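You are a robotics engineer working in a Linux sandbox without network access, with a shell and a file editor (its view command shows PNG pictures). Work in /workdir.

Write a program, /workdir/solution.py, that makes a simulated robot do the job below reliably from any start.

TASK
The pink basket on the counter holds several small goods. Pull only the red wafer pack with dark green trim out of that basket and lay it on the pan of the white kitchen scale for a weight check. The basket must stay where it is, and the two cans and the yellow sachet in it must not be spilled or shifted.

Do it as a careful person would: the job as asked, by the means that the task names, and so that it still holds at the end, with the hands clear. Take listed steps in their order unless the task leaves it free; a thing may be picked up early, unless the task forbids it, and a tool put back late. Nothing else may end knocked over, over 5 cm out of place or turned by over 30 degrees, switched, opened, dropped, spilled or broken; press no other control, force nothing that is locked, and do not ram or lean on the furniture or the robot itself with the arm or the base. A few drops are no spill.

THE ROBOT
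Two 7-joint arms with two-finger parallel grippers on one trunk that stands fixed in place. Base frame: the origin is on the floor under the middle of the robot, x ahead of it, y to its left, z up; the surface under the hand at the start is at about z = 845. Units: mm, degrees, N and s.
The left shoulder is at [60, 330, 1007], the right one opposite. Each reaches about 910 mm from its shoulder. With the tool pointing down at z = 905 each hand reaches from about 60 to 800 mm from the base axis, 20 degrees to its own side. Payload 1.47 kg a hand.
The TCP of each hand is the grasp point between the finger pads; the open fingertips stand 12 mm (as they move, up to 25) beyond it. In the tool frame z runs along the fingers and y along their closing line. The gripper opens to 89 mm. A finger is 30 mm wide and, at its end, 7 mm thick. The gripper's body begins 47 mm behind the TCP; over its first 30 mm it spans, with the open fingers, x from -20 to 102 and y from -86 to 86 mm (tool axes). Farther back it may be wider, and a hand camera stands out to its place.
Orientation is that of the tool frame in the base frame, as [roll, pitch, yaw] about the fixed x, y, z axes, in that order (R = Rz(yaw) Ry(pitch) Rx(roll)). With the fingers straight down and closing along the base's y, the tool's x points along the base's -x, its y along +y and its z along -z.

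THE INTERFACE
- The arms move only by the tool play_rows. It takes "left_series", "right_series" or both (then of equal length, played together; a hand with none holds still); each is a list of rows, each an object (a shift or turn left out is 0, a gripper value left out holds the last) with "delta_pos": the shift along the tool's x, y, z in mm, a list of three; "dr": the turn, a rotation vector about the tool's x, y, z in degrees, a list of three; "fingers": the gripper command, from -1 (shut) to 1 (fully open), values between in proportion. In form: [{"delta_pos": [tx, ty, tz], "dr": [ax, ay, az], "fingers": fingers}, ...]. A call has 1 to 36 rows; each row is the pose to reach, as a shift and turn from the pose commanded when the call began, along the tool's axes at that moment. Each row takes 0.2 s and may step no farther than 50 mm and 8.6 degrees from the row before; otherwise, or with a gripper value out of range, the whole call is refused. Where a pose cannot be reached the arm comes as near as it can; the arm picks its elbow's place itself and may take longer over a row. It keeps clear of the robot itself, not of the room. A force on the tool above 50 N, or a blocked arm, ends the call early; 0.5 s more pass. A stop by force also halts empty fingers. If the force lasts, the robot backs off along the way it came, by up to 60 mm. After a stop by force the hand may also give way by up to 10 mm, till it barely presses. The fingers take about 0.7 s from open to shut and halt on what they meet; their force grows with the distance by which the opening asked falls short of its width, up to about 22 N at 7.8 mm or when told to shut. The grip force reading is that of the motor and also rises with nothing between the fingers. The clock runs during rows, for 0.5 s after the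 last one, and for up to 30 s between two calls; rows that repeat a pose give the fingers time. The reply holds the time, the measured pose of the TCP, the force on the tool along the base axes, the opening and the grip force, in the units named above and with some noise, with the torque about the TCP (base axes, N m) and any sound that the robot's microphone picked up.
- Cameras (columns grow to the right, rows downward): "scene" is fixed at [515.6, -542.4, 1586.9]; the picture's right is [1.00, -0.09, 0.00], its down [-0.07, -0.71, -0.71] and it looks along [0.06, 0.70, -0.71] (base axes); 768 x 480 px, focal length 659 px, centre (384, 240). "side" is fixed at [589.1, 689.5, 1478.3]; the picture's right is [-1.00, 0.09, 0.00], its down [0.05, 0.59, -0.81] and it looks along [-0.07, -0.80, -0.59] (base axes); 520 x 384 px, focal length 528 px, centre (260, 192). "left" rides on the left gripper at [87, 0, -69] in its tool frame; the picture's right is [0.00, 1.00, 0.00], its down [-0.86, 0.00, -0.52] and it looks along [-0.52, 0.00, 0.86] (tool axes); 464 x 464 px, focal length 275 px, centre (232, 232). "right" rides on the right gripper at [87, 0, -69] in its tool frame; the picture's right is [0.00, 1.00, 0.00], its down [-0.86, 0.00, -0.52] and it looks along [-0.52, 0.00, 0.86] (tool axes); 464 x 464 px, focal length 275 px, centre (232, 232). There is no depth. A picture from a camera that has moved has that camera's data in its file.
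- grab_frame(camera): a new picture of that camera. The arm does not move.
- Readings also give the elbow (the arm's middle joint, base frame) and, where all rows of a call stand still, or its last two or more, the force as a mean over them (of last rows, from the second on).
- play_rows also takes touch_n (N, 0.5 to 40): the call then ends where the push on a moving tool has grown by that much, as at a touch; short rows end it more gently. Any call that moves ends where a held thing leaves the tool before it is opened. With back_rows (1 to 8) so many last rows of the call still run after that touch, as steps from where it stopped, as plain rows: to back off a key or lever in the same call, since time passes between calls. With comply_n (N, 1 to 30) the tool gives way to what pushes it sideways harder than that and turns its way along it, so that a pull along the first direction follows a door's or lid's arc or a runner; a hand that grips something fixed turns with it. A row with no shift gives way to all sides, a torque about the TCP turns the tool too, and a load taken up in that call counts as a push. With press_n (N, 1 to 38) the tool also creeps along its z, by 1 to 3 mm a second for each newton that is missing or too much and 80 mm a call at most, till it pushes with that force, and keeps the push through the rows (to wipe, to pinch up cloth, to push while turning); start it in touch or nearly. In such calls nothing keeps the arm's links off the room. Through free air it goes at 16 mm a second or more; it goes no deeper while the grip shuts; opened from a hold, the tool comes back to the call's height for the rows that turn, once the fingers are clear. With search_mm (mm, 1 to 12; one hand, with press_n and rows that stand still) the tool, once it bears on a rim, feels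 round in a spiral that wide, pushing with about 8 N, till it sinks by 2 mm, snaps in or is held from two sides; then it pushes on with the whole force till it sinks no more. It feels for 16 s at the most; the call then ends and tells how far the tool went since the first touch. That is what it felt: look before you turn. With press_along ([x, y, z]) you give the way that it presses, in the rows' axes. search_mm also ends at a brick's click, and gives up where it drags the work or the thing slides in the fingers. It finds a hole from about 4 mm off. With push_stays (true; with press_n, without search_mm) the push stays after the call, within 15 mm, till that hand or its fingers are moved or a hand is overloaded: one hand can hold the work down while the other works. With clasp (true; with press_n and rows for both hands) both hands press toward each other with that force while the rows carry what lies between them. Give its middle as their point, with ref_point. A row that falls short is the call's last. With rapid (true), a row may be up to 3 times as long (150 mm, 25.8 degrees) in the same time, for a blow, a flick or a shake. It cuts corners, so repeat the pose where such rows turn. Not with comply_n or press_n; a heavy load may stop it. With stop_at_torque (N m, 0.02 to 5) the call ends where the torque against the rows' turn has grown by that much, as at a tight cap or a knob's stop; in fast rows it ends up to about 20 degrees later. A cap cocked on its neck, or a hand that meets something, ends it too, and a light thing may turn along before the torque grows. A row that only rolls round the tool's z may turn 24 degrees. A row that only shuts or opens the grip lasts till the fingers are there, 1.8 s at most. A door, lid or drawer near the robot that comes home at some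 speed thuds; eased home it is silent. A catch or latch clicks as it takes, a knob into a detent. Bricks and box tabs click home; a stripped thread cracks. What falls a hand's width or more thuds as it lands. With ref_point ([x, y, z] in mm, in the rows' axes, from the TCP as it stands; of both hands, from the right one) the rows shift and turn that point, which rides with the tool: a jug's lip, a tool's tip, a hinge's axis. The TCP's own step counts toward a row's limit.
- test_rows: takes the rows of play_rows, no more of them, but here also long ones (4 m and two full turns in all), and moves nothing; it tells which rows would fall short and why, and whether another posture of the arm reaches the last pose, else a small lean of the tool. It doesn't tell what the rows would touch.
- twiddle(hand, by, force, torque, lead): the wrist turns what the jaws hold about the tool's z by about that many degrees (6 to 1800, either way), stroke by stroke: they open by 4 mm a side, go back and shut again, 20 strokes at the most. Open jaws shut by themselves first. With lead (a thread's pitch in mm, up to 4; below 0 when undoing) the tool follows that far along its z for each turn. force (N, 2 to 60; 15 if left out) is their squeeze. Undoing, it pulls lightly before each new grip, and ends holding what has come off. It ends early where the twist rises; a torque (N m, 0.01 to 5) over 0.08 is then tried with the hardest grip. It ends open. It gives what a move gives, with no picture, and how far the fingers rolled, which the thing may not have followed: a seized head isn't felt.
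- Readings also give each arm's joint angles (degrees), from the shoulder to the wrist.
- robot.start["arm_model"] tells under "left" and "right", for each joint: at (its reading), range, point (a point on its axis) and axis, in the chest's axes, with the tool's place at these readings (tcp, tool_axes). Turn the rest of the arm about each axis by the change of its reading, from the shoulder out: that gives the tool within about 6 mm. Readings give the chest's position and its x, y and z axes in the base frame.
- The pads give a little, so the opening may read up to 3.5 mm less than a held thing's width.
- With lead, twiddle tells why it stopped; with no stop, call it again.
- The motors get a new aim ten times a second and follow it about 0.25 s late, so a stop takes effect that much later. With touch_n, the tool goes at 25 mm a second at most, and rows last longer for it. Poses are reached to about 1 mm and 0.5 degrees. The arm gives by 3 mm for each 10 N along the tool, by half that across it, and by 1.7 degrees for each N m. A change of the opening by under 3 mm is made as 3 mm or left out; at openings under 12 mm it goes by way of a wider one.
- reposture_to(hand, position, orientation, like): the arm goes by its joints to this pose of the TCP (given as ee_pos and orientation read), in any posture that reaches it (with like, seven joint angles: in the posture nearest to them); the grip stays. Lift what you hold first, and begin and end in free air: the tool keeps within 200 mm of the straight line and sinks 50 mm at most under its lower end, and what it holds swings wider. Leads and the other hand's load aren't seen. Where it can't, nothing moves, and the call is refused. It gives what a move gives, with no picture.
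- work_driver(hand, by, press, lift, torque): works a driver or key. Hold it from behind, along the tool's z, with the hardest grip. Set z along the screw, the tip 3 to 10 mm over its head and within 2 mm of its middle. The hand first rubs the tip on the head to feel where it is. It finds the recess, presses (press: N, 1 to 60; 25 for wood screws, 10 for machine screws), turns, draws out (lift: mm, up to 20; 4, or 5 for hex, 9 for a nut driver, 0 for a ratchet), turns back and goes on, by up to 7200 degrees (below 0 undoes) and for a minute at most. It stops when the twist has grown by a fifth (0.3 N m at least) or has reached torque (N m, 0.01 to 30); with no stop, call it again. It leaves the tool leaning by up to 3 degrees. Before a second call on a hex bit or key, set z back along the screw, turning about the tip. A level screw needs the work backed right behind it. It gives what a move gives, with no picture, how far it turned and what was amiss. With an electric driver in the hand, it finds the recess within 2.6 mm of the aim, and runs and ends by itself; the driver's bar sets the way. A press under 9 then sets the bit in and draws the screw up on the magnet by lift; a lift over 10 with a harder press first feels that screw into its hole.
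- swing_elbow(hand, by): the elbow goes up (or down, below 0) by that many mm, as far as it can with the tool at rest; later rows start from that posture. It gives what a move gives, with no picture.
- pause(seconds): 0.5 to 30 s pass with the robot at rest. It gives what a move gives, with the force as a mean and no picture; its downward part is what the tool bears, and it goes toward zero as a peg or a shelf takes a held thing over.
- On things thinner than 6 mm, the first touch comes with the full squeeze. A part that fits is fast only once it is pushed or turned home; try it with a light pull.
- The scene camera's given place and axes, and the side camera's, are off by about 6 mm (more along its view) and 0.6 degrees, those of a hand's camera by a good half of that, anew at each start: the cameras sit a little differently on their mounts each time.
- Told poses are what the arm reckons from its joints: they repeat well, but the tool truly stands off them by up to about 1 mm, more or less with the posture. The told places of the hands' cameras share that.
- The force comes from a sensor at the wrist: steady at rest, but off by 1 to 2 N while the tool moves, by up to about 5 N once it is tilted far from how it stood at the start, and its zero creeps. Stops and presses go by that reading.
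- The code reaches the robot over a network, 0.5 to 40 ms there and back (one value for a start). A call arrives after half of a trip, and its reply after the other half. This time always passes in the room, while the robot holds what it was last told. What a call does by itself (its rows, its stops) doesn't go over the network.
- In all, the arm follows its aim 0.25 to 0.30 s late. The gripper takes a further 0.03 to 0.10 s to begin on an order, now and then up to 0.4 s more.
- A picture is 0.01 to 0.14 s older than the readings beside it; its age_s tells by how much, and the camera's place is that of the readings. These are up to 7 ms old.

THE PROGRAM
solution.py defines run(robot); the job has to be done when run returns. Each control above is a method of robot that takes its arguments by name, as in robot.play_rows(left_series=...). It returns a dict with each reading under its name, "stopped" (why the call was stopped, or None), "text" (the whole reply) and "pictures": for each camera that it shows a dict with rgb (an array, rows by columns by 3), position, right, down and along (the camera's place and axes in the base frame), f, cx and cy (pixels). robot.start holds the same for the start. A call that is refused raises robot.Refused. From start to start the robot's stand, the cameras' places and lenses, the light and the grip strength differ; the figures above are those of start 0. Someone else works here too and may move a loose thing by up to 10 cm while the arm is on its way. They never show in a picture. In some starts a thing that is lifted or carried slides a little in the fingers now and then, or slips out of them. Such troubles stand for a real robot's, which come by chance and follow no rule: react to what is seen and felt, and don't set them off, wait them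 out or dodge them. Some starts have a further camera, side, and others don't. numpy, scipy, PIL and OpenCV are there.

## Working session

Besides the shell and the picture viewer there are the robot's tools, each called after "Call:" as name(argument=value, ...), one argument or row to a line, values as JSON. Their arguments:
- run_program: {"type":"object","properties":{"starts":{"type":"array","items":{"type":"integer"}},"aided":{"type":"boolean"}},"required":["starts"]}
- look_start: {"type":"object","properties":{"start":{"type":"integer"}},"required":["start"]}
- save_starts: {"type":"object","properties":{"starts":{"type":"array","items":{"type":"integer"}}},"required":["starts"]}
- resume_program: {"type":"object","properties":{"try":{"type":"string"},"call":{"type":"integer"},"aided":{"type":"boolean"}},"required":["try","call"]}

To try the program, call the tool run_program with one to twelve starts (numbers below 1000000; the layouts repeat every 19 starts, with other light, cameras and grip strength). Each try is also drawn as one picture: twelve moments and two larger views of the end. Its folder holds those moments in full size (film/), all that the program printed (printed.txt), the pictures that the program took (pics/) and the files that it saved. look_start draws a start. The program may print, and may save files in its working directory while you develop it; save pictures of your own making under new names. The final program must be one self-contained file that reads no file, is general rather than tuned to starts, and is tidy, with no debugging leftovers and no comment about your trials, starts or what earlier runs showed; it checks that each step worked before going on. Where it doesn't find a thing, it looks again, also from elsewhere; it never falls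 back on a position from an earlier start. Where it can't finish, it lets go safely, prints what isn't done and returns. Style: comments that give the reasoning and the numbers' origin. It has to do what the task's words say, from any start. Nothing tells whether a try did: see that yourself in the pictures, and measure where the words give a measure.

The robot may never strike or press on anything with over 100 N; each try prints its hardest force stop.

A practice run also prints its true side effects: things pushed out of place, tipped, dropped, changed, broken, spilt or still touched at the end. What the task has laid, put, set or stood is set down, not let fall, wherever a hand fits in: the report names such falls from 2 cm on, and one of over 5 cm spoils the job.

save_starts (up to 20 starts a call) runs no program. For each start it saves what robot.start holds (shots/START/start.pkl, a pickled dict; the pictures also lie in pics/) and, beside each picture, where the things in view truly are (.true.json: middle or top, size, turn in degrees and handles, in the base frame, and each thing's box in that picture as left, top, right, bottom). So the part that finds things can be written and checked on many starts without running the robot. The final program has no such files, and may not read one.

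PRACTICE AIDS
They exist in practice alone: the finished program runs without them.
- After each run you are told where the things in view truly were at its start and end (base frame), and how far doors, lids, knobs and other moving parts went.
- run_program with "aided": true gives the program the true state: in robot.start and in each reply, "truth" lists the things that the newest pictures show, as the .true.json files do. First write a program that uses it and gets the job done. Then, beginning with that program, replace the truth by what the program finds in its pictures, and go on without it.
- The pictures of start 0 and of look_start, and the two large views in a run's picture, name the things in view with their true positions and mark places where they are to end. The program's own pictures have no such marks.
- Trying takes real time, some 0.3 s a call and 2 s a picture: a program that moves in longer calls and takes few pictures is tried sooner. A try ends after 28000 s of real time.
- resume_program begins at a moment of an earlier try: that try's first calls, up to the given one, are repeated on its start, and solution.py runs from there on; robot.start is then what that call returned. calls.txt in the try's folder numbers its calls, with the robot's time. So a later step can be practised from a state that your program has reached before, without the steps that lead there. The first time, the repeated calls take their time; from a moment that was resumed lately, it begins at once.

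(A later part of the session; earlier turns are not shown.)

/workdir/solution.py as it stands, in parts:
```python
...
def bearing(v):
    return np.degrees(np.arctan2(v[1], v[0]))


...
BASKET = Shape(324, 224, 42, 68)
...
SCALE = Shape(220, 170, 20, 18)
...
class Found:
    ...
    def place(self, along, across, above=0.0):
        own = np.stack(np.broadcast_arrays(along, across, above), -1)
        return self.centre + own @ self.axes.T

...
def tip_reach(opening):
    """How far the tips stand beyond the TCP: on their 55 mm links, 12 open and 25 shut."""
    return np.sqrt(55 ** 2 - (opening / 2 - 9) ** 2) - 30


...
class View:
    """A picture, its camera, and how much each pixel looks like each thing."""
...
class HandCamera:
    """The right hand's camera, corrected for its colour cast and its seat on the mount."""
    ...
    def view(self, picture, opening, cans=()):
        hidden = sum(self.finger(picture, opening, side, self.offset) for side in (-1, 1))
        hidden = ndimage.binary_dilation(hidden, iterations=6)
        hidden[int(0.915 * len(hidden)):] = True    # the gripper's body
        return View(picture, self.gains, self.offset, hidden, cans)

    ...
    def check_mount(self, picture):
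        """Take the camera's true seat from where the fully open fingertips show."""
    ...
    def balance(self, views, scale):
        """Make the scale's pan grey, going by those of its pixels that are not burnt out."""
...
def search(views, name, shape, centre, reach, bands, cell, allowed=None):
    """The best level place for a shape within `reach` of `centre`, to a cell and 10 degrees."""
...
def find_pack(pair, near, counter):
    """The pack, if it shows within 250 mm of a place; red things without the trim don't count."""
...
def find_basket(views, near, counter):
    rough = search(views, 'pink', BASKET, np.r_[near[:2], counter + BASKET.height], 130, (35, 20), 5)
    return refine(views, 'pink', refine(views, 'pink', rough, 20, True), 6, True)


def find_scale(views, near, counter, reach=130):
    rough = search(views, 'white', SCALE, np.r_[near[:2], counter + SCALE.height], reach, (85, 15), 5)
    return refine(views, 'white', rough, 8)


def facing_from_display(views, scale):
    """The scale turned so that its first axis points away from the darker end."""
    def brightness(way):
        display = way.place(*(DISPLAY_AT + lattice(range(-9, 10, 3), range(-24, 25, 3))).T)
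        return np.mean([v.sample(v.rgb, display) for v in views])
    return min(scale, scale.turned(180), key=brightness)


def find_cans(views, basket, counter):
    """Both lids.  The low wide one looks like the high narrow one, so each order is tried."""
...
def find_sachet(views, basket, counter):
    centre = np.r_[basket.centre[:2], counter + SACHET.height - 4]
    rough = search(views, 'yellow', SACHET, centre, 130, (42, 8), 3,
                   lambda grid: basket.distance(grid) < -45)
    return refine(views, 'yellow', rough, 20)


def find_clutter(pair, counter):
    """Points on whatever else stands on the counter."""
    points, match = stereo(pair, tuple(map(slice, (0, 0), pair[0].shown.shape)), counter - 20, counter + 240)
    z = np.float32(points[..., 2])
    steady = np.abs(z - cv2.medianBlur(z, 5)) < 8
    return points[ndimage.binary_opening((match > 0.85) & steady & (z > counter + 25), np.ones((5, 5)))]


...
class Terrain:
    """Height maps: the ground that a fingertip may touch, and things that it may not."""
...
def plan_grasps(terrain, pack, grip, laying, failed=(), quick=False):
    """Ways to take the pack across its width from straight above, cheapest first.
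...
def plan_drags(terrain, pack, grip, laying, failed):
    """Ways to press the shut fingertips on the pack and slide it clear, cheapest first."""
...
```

```bash
cd /workdir; cat > t7.py <<'E'
from solution import *
import solution as S
import pickle,time,sys
np.set_printoptions(precision=1,suppress=True)
print([round(float(tip_reach(w)),1) for w in (89,76,20,0)])
for s in map(int,sys.argv[1:]):
    L=pickle.load(open(f'runs/007_start{s}/log.pkl','rb'))
    T=L[9][3]; t0=time.time()
    g=lambda tag:[e[2] for e in L if e[0]==tag and e[1]=='right']
    cam=HandCamera(None)
    for p in g('scale')+g('pack'): cam.check_mount(p)
    V=[View(e[2]) for e in L if e[0]=='start']; mid=np.array([550,0,845.])
    b=search(V,'pink',BASKET,mid+[0,0,55],500,(25,25),8); sc=search(V,'white',SCALE,mid+[0,0,18],500,(85,20),8)
    vs=lambda P,c=():[cam.view(p,89,c) for p in P]
    cam.balance(vs(g('scale')),sc)
    ov,cu=vs(g('scale')),vs(g('pack'))
    r=(round(b.score,2),round(sc.score,2))
    b=find_basket(cu,b.centre,845); counter=b.centre[2]-68
    sc=facing_from_display(ov,find_scale(ov,sc.centre,counter)); cans=find_cans(ov+cu,b,counter); sa=find_sachet(cu,b,counter)
    e=lambda f,n:f"{(f.centre[:2]-T[n]['centre'][:2])} {f.score:.2f}"
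    cans.sort(key=lambda c:c.shape.height)
    print(s,r,cam.offset,'counter',round(counter,1),'B',e(b,'pink basket'),'S',e(sc,'kitchen scale'),round(bearing(sc.axes[:,0])),'cans',e(cans[0],'liver spread can'),e(cans[1],'meat loaf can'),'sa',e(sa,'mango drink sachet'),round(time.time()-t0,1))
    t0=time.time(); cl=find_clutter(ov,counter); ter=Terrain(counter,b,sc,[*cans,sa],cl); t1=time.time()-t0
    laying=np.r_[sc.place(18,0),0,28,0]
    for tag in ('pack','fallen'):
        t0=time.time()
        tp=[e_ for e_ in L if e_[0]==tag][0][3]['wafer pack']['centre']
        p=find_pack(vs(g(tag),cans),np.array(tp)+[20,-20,0],counter); t2=time.time()-t0; t0=time.time()
        if p is None: print('   NONE'); continue
        G=plan_grasps(ter,p,22,laying); t3=time.time()-t0; t0=time.time()
        k=G[0] if G else None
        print('  ',tag,p.centre-tp,round(p.score,2),'|',len(G),k and (round(float(k.cost),1),k.pose-[*tp[:2],0,0,0,0],k.opening,k.margin,round(k.level_lean)),f't {t1:.1f} {t2:.1f} {t3:.1f}')
        if k is None or k.cost>2.5:
            D=plan_drags(ter,p,22,laying,[]); d=D[0] if D else None
            print('      drag',d and (round(float(d.cost),1),d.start-[*tp[:2],0,0,0,0],d.shift),round(time.time()-t0,1))
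    im=np.uint8(np.clip(np.maximum(ter.things,ter.ground)-counter,0,220)/220*255)[::-1,::-1]
    cv2.imwrite(f'/tmp/ter{s}.png',cv2.applyColorMap(im,cv2.COLORMAP_TURBO))
E
(timeout 500 python3 t7.py 13 14 15 16 17 18 > /tmp/o1 2>&1 &  timeout 500 python3 t7.py 19 20 21 22 23 24 > /tmp/o2 2>&1; wait); cat /tmp/o1 /tmp/o2
```

```text
[12.0, 16.7, 25.0, 24.3]
13 (0.46, 0.75) [-0.6  0.6  6.2] counter 845.8 B [ 0.2 -2.3] 0.76 S [-0.2 -2.1] 0.78 0 cans [ 0.2 -2.3] 0.84 [ 1.2 -3.3] 0.80 sa [ 0.7 -2. ] 0.69 9.5
   pack [ 1.1 -3.3 -2.2] 0.78 | 4600 (0.8, array([  1.1,   2.5, 879.9, -89.6,  20. ,   0. ]), 80, 10, 21) t 5.4 1.2 2.4
   fallen [10.1 -1.4 -2.9] 0.49 | 4722 (0.5, array([  4.4,  -2.3, 894.4,   8.8,  20. ,   0. ]), 80, 10, 25) t 5.4 1.3 2.6
14 (0.33, 0.76) [-3.7 -0.8  0.5] counter 844.7 B [-0.8 -5.1] 0.77 S [-1.9 -5.7] 0.76 0 cans [ 1.2 -5.1] 0.87 [ 0.2 -6.1] 0.77 sa [-0.3 -4.7] 0.65 4.2
   pack [-0.4 -5.7 -0.3] 0.75 | 4665 (0.8, array([ -0.4,   0.1, 878.8, -89.7,  20. ,   0. ]), 80, 10, 20) t 3.5 1.0 2.7
   fallen [ 0.5 -4.1 -0.9] 0.61 | 4249 (1.0, array([  0.5,   1.7, 878.8, -90.2,  20. ,   0. ]), 80, 10, 20) t 3.5 1.1 2.3
15 (0.41, 0.64) [ 0.8  1.8 -2.9] counter 846.4 B [-2.2 -1. ] 0.77 S [-1.1 -0.5] 0.74 0 cans [-2.2 -1. ] 0.82 [-1.2 -2. ] 0.81 sa [-1.4 -0.5] 0.68 3.8
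   pack [-1.7 -2.5  2. ] 0.77 | 4825 (0.7, array([ -1.7,   3.3, 880.5, -89.3,  20. ,   0. ]), 80, 10, 22) t 3.8 0.9 2.2
   fallen [-1.1 -1.5  1.8] 0.76 | 221 (5.2, array([ -4. ,   1.4, 882.3, -90.2,  10. ,  10. ]), 72, 4, 12) t 3.8 0.8 2.3
      drag (1.3, array([ -1.7,  -1.5, 882.9,  -0.2,  10. ,   0. ]), array([-33.8,   9.1,   0. ])) 9.6
16 (0.37, 0.63) [-0.8 -0.  -2.9] counter 846.8 B [-1.7  1.9] 0.77 S [-0.7  2.4] 0.76 0 cans [0.3 1.9] 0.81 [-0.7  0.9] 0.80 sa [-1.4  2.4] 0.67 4.5
   pack [-0.1  1.3 -3.7] 0.76 | 4581 (0.8, array([ -0.2,   7.2, 880.9, -89.7,  20. ,   0. ]), 80, 10, 22) t 3.7 1.2 2.9
   fallen [-1.   0.8 -2.6] 0.71 | 552 (5.5, array([-14.1,  -4.3, 882.7, 193.3, -10. ,  10. ]), 80, 4, 32) t 3.7 1.0 2.4
      drag (1.6, array([-13.9,   2.8, 883.3,  21.3,  10. ,   0. ]), array([-38.9,  38.9,   0. ])) 8.4
17 (0.35, 0.66) [-0.4  0.2  3.8] counter 846.4 B [-1.9 -0.9] 0.77 S [-1.6 -0.4] 0.78 0 cans [ 0.1 -0.9] 0.83 [-0.9 -1.9] 0.78 sa [-1.9 -0.4] 0.71 3.2
   pack [-1.2 -2.3  1. ] 0.79 | 4599 (0.8, array([ -1.2,   3.5, 880.5, -90. ,  20. ,   0. ]), 80, 10, 22) t 3.8 1.1 3.0
   fallen [-0.9 -2.2  1. ] 0.77 | 1388 (3.0, array([ -3.8,   0.8, 882.3, -90.9,  10. ,  10. ]), 80, 10, 11) t 3.8 1.5 1.8
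      drag (1.2, array([ -1.4,  -2.2, 882.9,  -0.9,  10. ,   0. ]), array([-24.1,   6.5,   0. ])) 6.5
18 (0.39, 0.69) [-0.  -3.1  0. ] counter 846.3 B [ 0.9 -0.6] 0.79 S [ 0.8 -0.8] 0.75 0 cans [ 2.9 -0.6] 0.82 [ 1.9 -1.6] 0.81 sa [ 0.8 -0.2] 0.65 3.9
   pack [ 1.5 -1.8  2.6] 0.74 | 5121 (0.7, array([  1.5,   4. , 880.4, -90.2,  20. ,   0. ]), 80, 10, 21) t 2.9 1.0 1.9
   fallen [ 0.1 -2.9  2.2] 0.63 | 6 (12.0, array([-21.7, -11.2, 885.4,   2.2,  50. ,   0. ]), 80, 4, -11) t 2.9 0.9 2.4
      drag (2.4, array([-20.2,  -6.2, 885. , -79.8,  25. ,  24. ]), array([-65. ,  37.5,   0. ])) 8.1
[12.0, 16.7, 25.0, 24.3]
19 (0.37, 0.69) [-0.  -0.2 -1. ] counter 845.7 B [ 1.7 -0.6] 0.76 S [ 2.1 -0.1] 0.75 0 cans [ 1.7 -2.6] 0.84 [ 2.7 -1.6] 0.79 sa [ 3.  -0.1] 0.65 7.7
   pack [ 1.8 -1.9  2.9] 0.74 | 5409 (0.5, array([  1.9, -10.3, 880.3,  90.8,  30. ,   0. ]), 80, 10, 29) t 5.4 1.9 2.3
   NONE
20 (0.28, 0.69) [ 1.2 -0.8  0. ] counter 845.0 B [-1.1  0.6] 0.77 S [-1.6  1.3] 0.75 0 cans [-1.1  0.6] 0.84 [-2.1 -0.4] 0.81 sa [-0.2  1.1] 0.65 5.1
   pack [-0.7 -0.5  0. ] 0.73 | 4709 (0.8, array([ -0.7,   5.3, 879.1, -89.4,  20. ,   0. ]), 80, 10, 22) t 3.8 1.1 3.1
   fallen [0.8 1.9 0.5] 0.44 | 2308 (1.1, array([  8.2,   3.4, 897.4,  29.7,   0. ,  10. ]), 72, 10, 25) t 3.8 0.8 2.0
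21 (0.29, 0.63) [-0.2  2.8 -0.5] counter 845.7 B [-1.6 -0.6] 0.76 S [-1.5 -0.6] 0.77 0 cans [ 0.4 -0.6] 0.86 [-0.6 -1.6] 0.69 sa [-1.5 -0.3] 0.66 3.4
   pack [-1.1 -1.7 -0.3] 0.76 | 4636 (0.8, array([ -1.1,   4.1, 879.8, -89.8,  20. ,   0. ]), 80, 10, 21) t 3.5 1.5 2.4
   fallen [-0.2 -0.1 -1. ] 0.68 | 3769 (0.8, array([  0.2,  -5.9, 879.8,  93.7,  20. ,   0. ]), 80, 10, 22) t 3.5 1.0 2.4
22 (0.35, 0.79) [-0.2  1.6  7.2] counter 845.5 B [ 0.8 -1. ] 0.75 S [ 1.9 -1.2] 0.77 0 cans [ 2.8 -1. ] 0.84 [ 1.8 -2. ] 0.79 sa [ 1.4 -0.6] 0.67 3.7
   pack [ 0.7 -2.8  3.3] 0.75 | 5783 (0.5, array([  0.8, -11.2, 880.1,  90.5,  30. ,   0. ]), 80, 10, 29) t 3.8 1.1 2.6
   fallen [ 7.5 12.1  4. ] 0.42 | 5052 (0.1, array([  4.6,  11.8, 897.7,   5.9,  10. ,   0. ]), 80, 10, 38) t 3.8 1.0 3.0
23 (0.32, 0.76) [-1.   0.4 -0.5] counter 846.0 B [-0.5  0.8] 0.77 S [-0.4  0.9] 0.75 0 cans [1.5 0.8] 0.86 [ 0.5 -0.2] 0.79 sa [-0.2  1.3] 0.65 4.0
   pack [ 0.2 -0.1 -0. ] 0.74 | 4611 (0.8, array([  0.2,   5.7, 880.1, -89.9,  20. ,   0. ]), 80, 10, 21) t 3.7 1.3 2.7
   fallen [0.2 0.4 0.5] 0.66 | 1935 (2.6, array([ -0.8,  -5.3, 881.3,  80. ,  20. ,   0. ]), 80, 6, 20) t 3.7 1.1 2.5
      drag (1.1, array([ -0.4,   0.5, 882.5,  -2. ,  10. ,   0. ]), array([-10.6,  10.6,   0. ])) 9.2
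24 (0.4, 0.67) [ 3.7 -2.  -1.4] counter 844.9 B [-0.5 -4.9] 0.78 S [-1.9 -5.4] 0.76 0 cans [ 1.5 -4.9] 0.86 [ 0.5 -5.9] 0.83 sa [-0.1 -4.2] 0.67 3.9
   pack [ 0.1 -5.5 -0.4] 0.78 | 4670 (0.9, array([  0.1,   0.3, 879. , -89.7,  20. ,   0. ]), 80, 10, 20) t 4.1 0.8 1.5
   NONE
```

```bash
cd /workdir && wc -l solution.py && sed -n 1,330p solution.py
```

```text
1081 solution.py
"""Take the red wafer pack out of the pink basket and lay it on the kitchen scale.

The right hand does the job.  It finds the basket and the scale, maps what stands
in and round them, and then works in rounds: look at the pack, grip it across its
width, carry it, set it down, look again.  A pack that was moved, has slipped or
lies badly simply starts another round; one that is too near a wall for the
fingers is first slid clear.  Units are mm, degrees and N, in the base frame.
"""
from dataclasses import dataclass, replace
from itertools import product

import cv2
import numpy as np
from scipy import ndimage, optimize
from scipy.spatial.transform import Rotation


class GiveUp(Exception):
    """The job cannot be taken any further."""


def unit(v):
    return v / np.linalg.norm(v)


def ramp(x, zero, one):
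    return np.clip((x - zero) / (one - zero), 0, 1)


def band(x, rise, fall):
    return np.minimum(ramp(x, *rise), ramp(x, *fall[::-1]))


def bearing(v):
    return np.degrees(np.arctan2(v[1], v[0]))


def slope(v):
    return np.degrees(np.arcsin(np.clip(v[2], -1, 1)))


def yaw_axes(degrees):
    return Rotation.from_euler('z', degrees, degrees=True).as_matrix()


def lattice(*coordinates):
    """Every combination of the given coordinates, one point a row."""
    return np.array(list(product(*coordinates)), float)


# ---------------------------------------------------------------- the things

@dataclass(frozen=True)
class Shape:
    """A rounded rectangle whose outline shows at `height` above the counter."""
    length: float
    width: float
    corner: float
    height: float

    def distance(self, along, across):
        """How far points lie outside the outline (below 0: inside)."""
        a = np.abs(along) - self.length / 2 + self.corner
        b = np.abs(across) - self.width / 2 + self.corner
        return (np.hypot(np.maximum(a, 0), np.maximum(b, 0))
                + np.minimum(np.maximum(a, b), 0) - self.corner)

    def weights(self, points, inside, outside):
        """A band inside the outline against one outside: a perfect match scores 1."""
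        d = self.distance(points[..., 0], points[..., 1])
        inner, outer = (d < 0) & (d > -inside), (d >= 0) & (d < outside)
        return np.float32(inner / inner.sum() - outer / outer.sum()) / 2


# The things' own measures.  Where they stand is always taken from the pictures.
BASKET = Shape(324, 224, 42, 68)
BASKET_FLOOR = 4            # above the counter
RIM_WIDTH, WALL_FOOT = 11, 18   # the wall slopes in from the rim's outer edge to its foot
SCALE = Shape(220, 170, 20, 18)
PAN_AT = (18, 0)            # in the scale's axes, whose first points away from the display
DISPLAY_AT, TARE_AT = (-86, 0), (-86, -55)
CANS = (Shape(64, 64, 32, 40), Shape(54, 54, 27, 88))
SACHET = Shape(110, 85, 1, 13)
PACK = Shape(100, 55, 1, 14)    # a pillow: its outline is the seam, half way up
PACK_HALF_THICKNESS = 10
NOMINAL_COUNTER = 845       # from the robot's description; only a first guess


@dataclass
class Found:
    """A shape as placed in the room; the columns of `axes` are length, width, normal."""
    shape: Shape
    centre: np.ndarray
    axes: np.ndarray
    score: float = 0.0

    def place(self, along, across, above=0.0):
        own = np.stack(np.broadcast_arrays(along, across, above), -1)
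        return self.centre + own @ self.axes.T

    def distance(self, points):
        own = (points - self.centre) @ self.axes
        return self.shape.distance(own[..., 0], own[..., 1])

    def spread(self, above=0.0):
        """Points all over the shape, at most 10 mm apart."""
        halves = self.shape.length / 2, self.shape.width / 2
        return self.place(*lattice(*(np.linspace(-h, h, int(h / 5) + 2) for h in halves)).T, above)

    def turned(self, degrees):
        return replace(self, axes=self.axes @ yaw_axes(degrees))

    def __str__(self):
        return f'{self.centre.round().tolist()}, turned {bearing(self.axes[:, 0]):.0f} degrees'


# ------------------------------------------------------------------ the hand

SHOULDER = np.array([60.0, -330.0, 1007.0])
FULLY_OPEN = 89
CAMERA_AT = np.array([87.0, 0.0, -69.0])
CAMERA_AXES = np.array([[0, 1, 0], [-0.857, 0, -0.515], [-0.515, 0, 0.857]])
CAMERA_LEAN = 31            # at this lean of the tool its camera looks straight down
FINGER_HALF_WIDTH = 15
# A finger's outer face, from side views: (mm behind its tip, mm outside its pad).
FINGER_OUTLINE = np.array([[0, 7], [18, 8], [36, 17], [56, 28], [76, 42], [90, 42]], float)
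# The rest of the hand as boxes in the tool frame: body, camera, plug, wrist.
HAND_BOXES = (((-30, 30), (-52, 52), (-150, -55)), ((70, 104), (-18, 18), (-92, -47)),
              ((-57, -30), (-18, 18), (-135, -88)), ((-45, 45), (-45, 45), (-290, -150)))


def tip_reach(opening):
    """How far the tips stand beyond the TCP: on their 55 mm links, 12 open and 25 shut."""
    return np.sqrt(55 ** 2 - (opening / 2 - 9) ** 2) - 30


def hand_points(*openings):
    """Points on the hand in the tool frame, with the fingers at each of the openings."""
    parts = [lattice(*(np.linspace(a, b, int((b - a) / 20) + 2) for a, b in box))
             for box in HAND_BOXES]
    behind = np.arange(0, 91, 6)
    outline = [(0, 0), *zip(behind, np.interp(behind, *FINGER_OUTLINE.T))]
    parts.append([[x, side * (opening / 2 + out), tip_reach(opening) - back]
                  for opening in openings for side in (-1, 1) for back, out in outline
                  for x in np.linspace(-FINGER_HALF_WIDTH, FINGER_HALF_WIDTH, 5)])
    return np.vstack(parts)


# A pose is (x, y, z, heading, lean, roll).  The camera sits on the side of the
# heading, a lean points the fingers that way, and the roll is about the heading.
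TOOL_DOWN = np.diag([1.0, -1.0, -1.0])


def tool_axes(angles):
    heading, lean, roll = angles
    return Rotation.from_euler('ZXY', [heading, roll, -lean], degrees=True).as_matrix() @ TOOL_DOWN


def wrist_heading(degrees):
    """The same heading within the turn that the last joint allows over the counter."""
    return (degrees + 160) % 360 - 160


def shifted(pose, by):
    return np.r_[pose[:3] + by, pose[3:]]


def at_height(pose, z):
    return np.r_[pose[:2], z, pose[3:]]


def subdivide(start, path, step, turn):
    """Poses from `start` through the path, at most `step` mm and `turn` degrees apart."""
    poses = []
    for a, b in zip([start, *path], path):
        count = max(np.linalg.norm((b - a)[:3]) / step, np.abs(b - a)[3:].sum() / turn, 1)
        poses += list(np.linspace(a, b, int(np.ceil(count)) + 1)[1:])
    return poses


class Arm:
    """One arm, steered by poses in the base frame."""
    MOST_ROWS = 36
    TOUCH = 2.5     # above the force reading's 1 to 2 N of error in motion

    def __init__(self, robot, side):
        self.robot, self.side, self.reading = robot, side, robot.start

    @property
    def pose(self):
        axes = Rotation.from_euler('xyz', self.reading[f'{self.side}_orientation'], degrees=True)
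        heading, roll, pitch = (axes * Rotation.from_matrix(TOOL_DOWN)).as_euler('ZXY', degrees=True)
        return np.r_[self.reading[f'{self.side}_ee_pos'], wrist_heading(heading), -pitch, roll]

    @property
    def opening(self):
        return self.reading[f'{self.side}_width']

    def series(self, poses, opening=None):
        here = self.pose
        axes = tool_axes(here[3:])
        rows = []
        for pose in poses:
            turn = Rotation.from_matrix(axes.T @ tool_axes(pose[3:])).as_rotvec(degrees=True)
            rows.append({'delta_pos': ((pose - here)[:3] @ axes).tolist(), 'dr': turn.tolist()})
            if opening is not None:
                rows[-1]['fingers'] = 2 * opening / FULLY_OPEN - 1
        return {f'{self.side}_series': rows}

    def reaches(self, *path):
        rows = self.series(subdivide(self.pose, path, 150, 40))
        return 'every row is in reach' in self.robot.test_rows(**rows)['text']

    def play(self, poses, opening=None, **stops):
        for first in range(0, len(poses), self.MOST_ROWS):
            rows = self.series(poses[first:first + self.MOST_ROWS], opening)
            self.reading = self.robot.play_rows(**rows, **stops)
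            if self.reading['stopped']:
                return False
        return True

    def move(self, *path, step=30, opening=None):
        """Go through free air; tells whether the hand got there."""
        # The last pose is repeated, so that the arm is at rest for a picture.
        played = self.play(subdivide(self.pose, path, step, 7.5) + [path[-1]], opening)
        return played and np.abs(self.pose - path[-1]).max() < 5

    def feel(self, pose, step=2, touch=TOUCH):
        """Creep toward a pose; tells whether a touch ended it."""
        return not self.play(subdivide(self.pose, [pose], step, 2), touch_n=touch)

    def set_fingers(self, opening):
        self.play([self.pose], opening)


# ------------------------------------------------------------------ pictures

class View:
    """A picture, its camera, and how much each pixel looks like each thing."""

    def __init__(self, picture, gains=1.0, offset=np.zeros(3), hidden=None, cans=()):
        self.axes = np.array([picture['right'], picture['down'], picture['along']], float)
        self.position = picture['position'] + offset @ self.axes
        self.f, self.middle = picture['f'], np.array([picture['cx'], picture['cy']]) - 0.5
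        rgb = cv2.GaussianBlur(np.float32(picture['rgb'][..., :3]) / 255, (0, 0), 0.7)
        self.rgb = rgb * np.float32(gains)
        self.shown = np.float32(np.ones(rgb.shape[:2]) if hidden is None else ~hidden)
        self.cans, self.signed = cans, {}
        # Hues: basket near -18, pack near 0, wood and sachet 25 to 45.  The dark
        # green trim greys in the basket's pink light, so it is told by not being warm.
        hue, sat, val = cv2.split(cv2.cvtColor(self.rgb, cv2.COLOR_RGB2HSV))
        hue = (hue + 90) % 360 - 90
        warmth = 1 - self.rgb[..., 1] / np.maximum(self.rgb[..., 0], 0.02)
        lit = ramp(val, 0.10, 0.18)
        self.colours = {
            'pink': band(hue, (-50, -40), (-11, -7)) * ramp(sat, 0.10, 0.20) * lit,
            'red': band(hue, (-9, -5), (8, 13)) * ramp(sat, 0.45, 0.58) * ramp(val, 0.22, 0.45),
            'green': ramp(warmth, 0.10, 0.0) * ramp(val, 0.72, 0.60) * lit,
            'yellow': band(hue, (14, 20), (62, 75)) * ramp(sat, 0.35, 0.50) * ramp(val, 0.25, 0.35),
            'white': ramp(sat, 0.30, 0.20) * ramp(val, 0.35, 0.50),
            'tin': ramp(warmth, 0.19, 0.12) * ramp(sat, 0.58, 0.48) * ramp(val, 0.20, 0.30),
        }

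    def colour(self, name):
        if name not in self.colours:
            self.mark_pack()
        return self.colours[name]

    def mark_pack(self):
        """The pack is red along both sides, with its trim and print in between."""
        red = self.colours['red'] * self.shown
        turn = np.linspace(0, 2 * np.pi, 24)[:, None]
        for can in self.cans:   # their sides mirror the basket in a red much like the pack's
            radius = can.shape.corner + 3
            ends = can.place(radius * np.cos(turn), radius * np.sin(turn), [0, -can.shape.height])
            outline = cv2.convexHull(np.int32(self.project(ends.reshape(-1, 3))))
            red *= cv2.fillConvexPoly(np.ones_like(red), outline, 0.2)
        gap = int(32 * self.f / max(self.position[2] - NOMINAL_COUNTER - 20, 100)) | 1
        disc = cv2.getStructuringElement(cv2.MORPH_ELLIPSE, (gap, gap))
        between = cv2.morphologyEx(red, cv2.MORPH_CLOSE, disc) * self.shown
        self.colours['pack'] = between * ramp(self.colours['pink'] + self.colours['yellow'], 1, 0)
        self.colours['trim'] = between * self.colours['green']

    def evidence(self, name):
        """For a thing (above 0) or against it (below 0); 0 where nothing shows."""
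        if name not in self.signed:
            own = self.colour(name)
            signed = 2 * own - 1
            if name == 'pack':  # white may be its print or glare, so that counts half
                other = sum(weight * self.colour(other) for other, weight in
                            (('pink', 1), ('yellow', 1), ('white', 0.5 * (1 - own))))
                signed = own + self.colour('trim') - np.minimum(other, 1)
            self.signed[name] = cv2.GaussianBlur(np.float32(signed * self.shown), (0, 0), 1.0)
        return self.signed[name]

    def project(self, points):
        p = (points - self.position) @ self.axes.T
        return self.middle + self.f * p[..., :2] / np.maximum(p[..., 2:], 1.0)

    def on_level(self, pixels, z):
        """The points at height z that these pixels show."""
        xy = (pixels - self.middle) / self.f
        rays = np.concatenate([xy, np.ones_like(xy[..., :1])], -1) @ self.axes
        return self.position + rays * ((z - self.position[2]) / rays[..., 2])[..., None]

    def sample(self, image, points):
        pixels = np.float32(np.clip(self.project(points), -9, 9999))
        if pixels.ndim == 2:
            return cv2.remap(image, pixels[None], None, cv2.INTER_LINEAR)[0]
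        return cv2.remap(image, pixels, None, cv2.INTER_LINEAR)


class HandCamera:
    """The right hand's camera, corrected for its colour cast and its seat on the mount."""

    def __init__(self, robot):
        self.robot, self.gains, self.offset = robot, 1.0, np.zeros(3)
        self.brightest = 0

    def grab(self):
        return self.robot.grab_frame(camera='right')['pictures']['right']

    def view(self, picture, opening, cans=()):
        hidden = sum(self.finger(picture, opening, side, self.offset) for side in (-1, 1))
        hidden = ndimage.binary_dilation(hidden, iterations=6)
        hidden[int(0.915 * len(hidden)):] = True    # the gripper's body
        return View(picture, self.gains, self.offset, hidden, cans)

    @staticmethod
    def finger(picture, opening, side, offset):
```

```bash
cd /workdir && sed -n 330,620p solution.py
```

```text
    def finger(picture, opening, side, offset):
        """The pixels that one finger covers."""
        mask = np.zeros(picture['rgb'].shape[:2], np.uint8)
        for piece in zip(FINGER_OUTLINE[:-2], FINGER_OUTLINE[1:]):
            corners = np.array([[x, side * (opening / 2 + y), tip_reach(opening) - back]
                                for back, out in piece for y in (0, out)
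                                for x in (-FINGER_HALF_WIDTH, FINGER_HALF_WIDTH)])
            p = (corners - CAMERA_AT) @ CAMERA_AXES.T - offset
            pixels = [picture['cx'], picture['cy']] + picture['f'] * p[:, :2] / p[:, 2:]
            cv2.fillConvexPoly(mask, cv2.convexHull(np.int32(pixels)), 1)
        return mask

    def check_mount(self, picture):
        """Take the camera's true seat from where the fully open fingertips show."""
        # The fingers alone stay dark in every picture, whatever passes behind them.
        self.brightest = np.maximum(self.brightest, picture['rgb'].max(-1))
        light = np.float32(ramp(np.float32(self.brightest), 70, 130))
        shifts, play = [], 25
        for side in (-1, 1):
            finger = self.finger(picture, FULLY_OPEN, side, np.zeros(3))
            edge = ndimage.distance_transform_edt(1 - finger) - ndimage.distance_transform_edt(finger)
            weights = np.sign(edge) * (np.abs(edge) <= 6)
            weights[finger.any(1).argmax() + 60:] = 0   # only the tip's outline is exact
            rows, cols = (slice(i.min(), i.max() + 1) for i in np.nonzero(weights))
            area = light[rows.start - play:rows.stop + play, cols.start - play:cols.stop + play]
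            fit = cv2.matchTemplate(area, np.float32(weights[rows, cols]), cv2.TM_CCORR)
            _, best, _, at = cv2.minMaxLoc(fit)
            if best < 0.65 * (weights > 0).sum():
                return
            shifts.append(np.array(at) - play)
        left, right = shifts
        if abs(left[1] - right[1]) <= 5:
            # The tips are 108 mm from the lens, and their rounding looks like 2 px of shift.
            per_pixel = 108 / picture['f']
            aside = -((left + right) / 2 - [0, 2]) * per_pixel
            self.offset = np.r_[aside, (right[0] - left[0]) * per_pixel * 108 / FULLY_OPEN]

    def balance(self, views, scale):
        """Make the scale's pan grey, going by those of its pixels that are not burnt out."""
        pan = scale.place(*(PAN_AT + lattice(range(-60, 61, 3), range(-60, 61, 3))).T)
        rgb = np.vstack([v.sample(v.rgb / np.float32(self.gains), pan) for v in views])
        rgb = rgb[rgb.min(1) > 0.3]
        if len(rgb):
            usable = rgb[rgb.max(1) < 0.97]
            white = np.median(usable if len(usable) > 50 else rgb, 0)
            self.gains = white.mean() / white


# ------------------------------------------------------------ finding things

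def level_grid(centre, reach, cell):
    steps = np.arange(-int(reach / cell), int(reach / cell) + 1) * cell
    x, y = np.meshgrid(steps, steps, indexing='ij')
    return centre + np.stack([x, y, np.zeros_like(x)], -1)


def mean_evidence(views, name, points):
    total = sum(v.sample(v.evidence(name), points) for v in views)
    return total / np.maximum(sum(v.sample(v.shown, points) for v in views), 1)


def search(views, name, shape, centre, reach, bands, cell, allowed=None):
    """The best level place for a shape within `reach` of `centre`, to a cell and 10 degrees."""
    size = np.hypot(shape.length, shape.width) / 2 + bands[1]
    grid, patch = level_grid(centre, reach + size, cell), level_grid(np.zeros(3), size, cell)
    evidence = mean_evidence(views, name, grid)
    usable = np.abs(grid - centre).max(-1) <= reach
    if allowed:
        usable &= allowed(grid)
    best = Found(shape, centre, np.eye(3), -1)
    for yaw in range(0, 1 if shape.length == shape.width else 180, 10):
        weights = shape.weights(patch @ yaw_axes(yaw), *bands)
        scores = np.where(usable, cv2.filter2D(evidence, -1, weights), -1)
        at = np.unravel_index(scores.argmax(), scores.shape)
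        if scores[at] > best.score:
            best = Found(shape, grid[at], yaw_axes(yaw), float(scores[at]))
    return best


def refine(views, name, guess, inside, free_height=False):
    """Slide and turn a shape in its own plane (and off it, if free) onto its outline."""
    grid = level_grid(np.array([1.0, 1.0, 0.0]), guess.shape.length / 2 + 8, 2)
    weights = guess.shape.weights(grid, inside, 6)
    points, weights = grid[weights != 0], weights[weights != 0]

    def moved(q):   # the turn is scaled so that one unit moves the shape's ends by 1 mm
        centre = guess.place(q[0], q[1], q[3] if free_height else 0)
        return replace(guess.turned(q[2] * 115 / guess.shape.length), centre=centre)

    def misfit(q):
        thing = moved(q)
        return -float(weights @ mean_evidence(views, name, thing.centre + points @ thing.axes.T))

    q = np.zeros(4 if free_height else 3)
    for step in (8, 3):
        simplex = q + step * np.eye(len(q) + 1, len(q), -1)
        q = optimize.minimize(misfit, q, method='Nelder-Mead', options={
            'initial_simplex': simplex, 'xatol': 0.2, 'fatol': 1e-3}).x
    return replace(moved(q), score=-misfit(q))


def stereo(pair, box, low, high):
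    """For a box of the first view's pixels: the points shown, and how well the views agree."""
    first, second = pair
    pixels = np.stack(np.mgrid[box][::-1], -1)
    corners = pixels[[0, 0, -1, -1], [0, -1, -1, 0]]
    # Level planes are tried in steps of half a pixel of parallax.
    depths = first.position[2] - np.array([low, high])
    parallax = first.f * np.linalg.norm(first.position - second.position) / depths
    heights = first.position[2] - 1 / np.linspace(*1 / depths, int(2 * np.ptp(parallax)) + 2)

    def mean(image):
        return cv2.blur(image, (7, 7))

    def moments(a, b):
        return (mean(a * b) - mean(a) * mean(b)) @ np.ones(3, np.float32)

    a = first.rgb[box]
    spread, whole = moments(a, a), mean(first.shown[box]) > 0.99
    best, height = np.zeros(whole.shape, np.float32), np.full(whole.shape, float(low))
    for z in heights:
        warp = cv2.getPerspectiveTransform(
            np.float32(second.project(first.on_level(corners, z))), np.float32(corners - corners[0]))
        b, shown = (cv2.warpPerspective(image, warp, whole.shape[::-1])
                    for image in (second.rgb, second.shown))
        # The constant is the cameras' grain: plain surfaces must not seem to agree.
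        match = 2 * moments(a, b) / (spread + moments(b, b) + 6e-4) * (whole & (mean(shown) > 0.99))
        height[match > best] = z
        best = np.maximum(best, match)
    return first.on_level(pixels, height), best


def fit_plane(points):
    """Middle and upward normal of the plane most points lie near; the pack bulges by 6 mm."""
    trios = points[np.random.default_rng(0).integers(len(points), size=(200, 3))]
    normals = np.cross(trios[:, 1] - trios[:, 0], trios[:, 2] - trios[:, 0])
    near = max((np.abs((points - trio[0]) @ normal) < 6 * np.linalg.norm(normal)
                for trio, normal in zip(trios, normals)), key=np.sum)
    for _ in range(3):
        middle = points[near].mean(0)
        normal = np.linalg.svd(points[near] - middle, full_matrices=False)[2][2]
        near = np.abs((points - middle) @ normal) < 8
    return middle, normal if normal[2] > 0 else -normal


def fit_pack(pair, rough):
    """The pack's full pose, tilt included, from a rough place in the first view."""
    first = pair[0]
    corners = np.int32(first.project(rough.place([-60, -60, 60, 60], [-36, 36, 36, -36])))
    near = cv2.fillConvexPoly(np.zeros(first.shown.shape, np.uint8), corners, 1) > 0
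    own = ndimage.binary_opening(near & (first.colour('pack') > 0.4))
    own = ndimage.binary_fill_holes(ndimage.binary_closing(own, iterations=3))
    if own.sum() < 300:
        return None
    box = ndimage.find_objects(np.uint8(own))[0]
    points, match = stereo(pair, box, rough.centre[2] - 35, rough.centre[2] + 100)
    points = points[ndimage.binary_erosion(own, iterations=2)[box] & (match > 0.7)]
    if len(points) < 150:
        return None
    middle, normal = fit_plane(points)
    across = unit(np.cross(normal, rough.axes[:, 0]))
    guess = Found(PACK, middle - 2 * normal, np.column_stack([np.cross(across, normal), across, normal]))
    # Seen at a slant it may look wider than long, so both ways are tried.
    return max((refine(pair, 'pack', guess.turned(turn), 28) for turn in (0, 90)),
               key=lambda pack: pack.score)


def find_pack(pair, near, counter):
    """The pack, if it shows within 250 mm of a place; red things without the trim don't count."""
    centre, passed_over = np.r_[near[:2], counter + 25], []

    def untried(grid):
        return np.all([np.linalg.norm(grid - p, axis=-1) > 45 for p in passed_over], 0)

    for _ in range(3):
        # The rough shape is on the short side, as a leaning pack looks from above.
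        rough = search(pair[:1], 'pack', Shape(80, 50, 1, 0), centre, 250, (25, 8), 3, untried)
        passed_over.append(rough.centre)
        pack = fit_pack(pair, rough) if rough.score > 0.15 else None
        if pack and pack.score > 0.3:
            if np.mean([v.sample(v.colour('trim'), pack.spread()) for v in pair]) > 0.02:
                return pack
    return None


def find_basket(views, near, counter):
    rough = search(views, 'pink', BASKET, np.r_[near[:2], counter + BASKET.height], 130, (35, 20), 5)
    return refine(views, 'pink', refine(views, 'pink', rough, 20, True), 6, True)


def find_scale(views, near, counter, reach=130):
    rough = search(views, 'white', SCALE, np.r_[near[:2], counter + SCALE.height], reach, (85, 15), 5)
    return refine(views, 'white', rough, 8)


def facing_from_display(views, scale):
    """The scale turned so that its first axis points away from the darker end."""
    def brightness(way):
        display = way.place(*(DISPLAY_AT + lattice(range(-9, 10, 3), range(-24, 25, 3))).T)
        return np.mean([v.sample(v.rgb, display) for v in views])
    return min(scale, scale.turned(180), key=brightness)


def find_cans(views, basket, counter):
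    """Both lids.  The low wide one looks like the high narrow one, so each order is tried."""
    def in_order(shapes):
        cans = []

        def free(grid):
            return np.all([basket.distance(grid) < -25, *(c.distance(grid) > 15 for c in cans)], 0)

        for shape in shapes:
            centre = np.r_[basket.centre[:2], counter + shape.height]
            cans.append(search(views, 'tin', shape, centre, 170, (32, 8), 2, free))
        return cans
    return max(map(in_order, (CANS, CANS[::-1])), key=lambda cans: sum(c.score for c in cans))


def find_sachet(views, basket, counter):
    centre = np.r_[basket.centre[:2], counter + SACHET.height - 4]
    rough = search(views, 'yellow', SACHET, centre, 130, (42, 8), 3,
                   lambda grid: basket.distance(grid) < -45)
    return refine(views, 'yellow', rough, 20)


def find_clutter(pair, counter):
    """Points on whatever else stands on the counter."""
    points, match = stereo(pair, tuple(map(slice, (0, 0), pair[0].shown.shape)), counter - 20, counter + 240)
    z = np.float32(points[..., 2])
    steady = np.abs(z - cv2.medianBlur(z, 5)) < 8
    return points[ndimage.binary_opening((match > 0.85) & steady & (z > counter + 25), np.ones((5, 5)))]


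# ------------------------------------------------------------------ planning

class Terrain:
    """Height maps: the ground that a fingertip may touch, and things that it may not."""
    CELL = 2
    # Clearances tried for the hand, with what each costs; the camera is good to about 3 mm.
    MARGINS = {10: 0.0, 6: 0.7, 4: 2.0}
    WIDE = 14

    def __init__(self, counter, basket, scale, goods, clutter):
        grid = level_grid((basket.centre + scale.centre) / 2, 460, self.CELL)
        self.corner = grid[0, 0, :2]
        wall, deck = basket.distance(grid), scale.distance(grid)
        self.ground = counter + np.select([wall < 0, deck < 0], [BASKET_FLOOR, SCALE.height], 0)
        rim = BASKET_FLOOR + (BASKET.height - BASKET_FLOOR) * ramp(wall, -WALL_FOOT, -RIM_WIDTH)
        tare = Found(Shape(28, 28, 14, SCALE.height + 6), scale.place(*TARE_AT), np.eye(3))
        things = np.where((wall < 0) & (wall > -WALL_FOOT), rim, -np.inf)
        for thing in (*goods, tare):
            things[thing.distance(grid) < 0] = thing.shape.height
        # Stereo gets only patches of a bottle and often misses its plain cap, so
        # what it saw is widened by 20 mm and doubled in height, up to a tall bottle's.
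        seen = np.zeros(things.shape)
        np.maximum.at(seen, self.cells(clutter), np.minimum(2 * (clutter[:, 2] - counter), 220))
        seen = self.widened(seen * (np.minimum(wall, deck) > 20), 20)
        self.things = counter + np.where(seen > 0, np.maximum(seen, things), things)
        self.maps = {margin: (self.widened(self.ground, margin) + 1.5,
                              self.widened(self.things, margin) + margin / 2)
                     for margin in (*self.MARGINS, self.WIDE)}

    def widened(self, heights, by):
        size = 2 * round(by / self.CELL) + 1
        return cv2.dilate(np.float32(heights), cv2.getStructuringElement(cv2.MORPH_ELLIPSE, (size, size)))

    def cells(self, points):
        index = np.rint((points[..., :2] - self.corner) / self.CELL).astype(int)
        return tuple(np.moveaxis(index.clip(0, len(self.ground) - 1), -1, 0))

    def lowest(self, places, offsets, margin):
        """Lowest TCP heights over places for the hand's points: (off the ground, off things)."""
        cells = self.cells(places[..., None, :2] + offsets[:, :2])
        return [(heights[cells] - offsets[:, 2]).max(-1) for heights in self.maps[margin]]

    def clear_height(self, start, end, points):
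        """The TCP height at which the points pass well over everything from pose to pose."""
        return max(max(self.lowest(pose, points @ tool_axes(pose[3:]).T, self.WIDE))
                   for pose in [start, *subdivide(start, [end], 10, 8)])


@dataclass
class Grasp:
    cost: float
    pose: np.ndarray
    opening: float
    margin: int
    deepest: float      # the TCP height that it would take if no ground were in the way
    level_lean: float   # the lean at which the held pack is level
```

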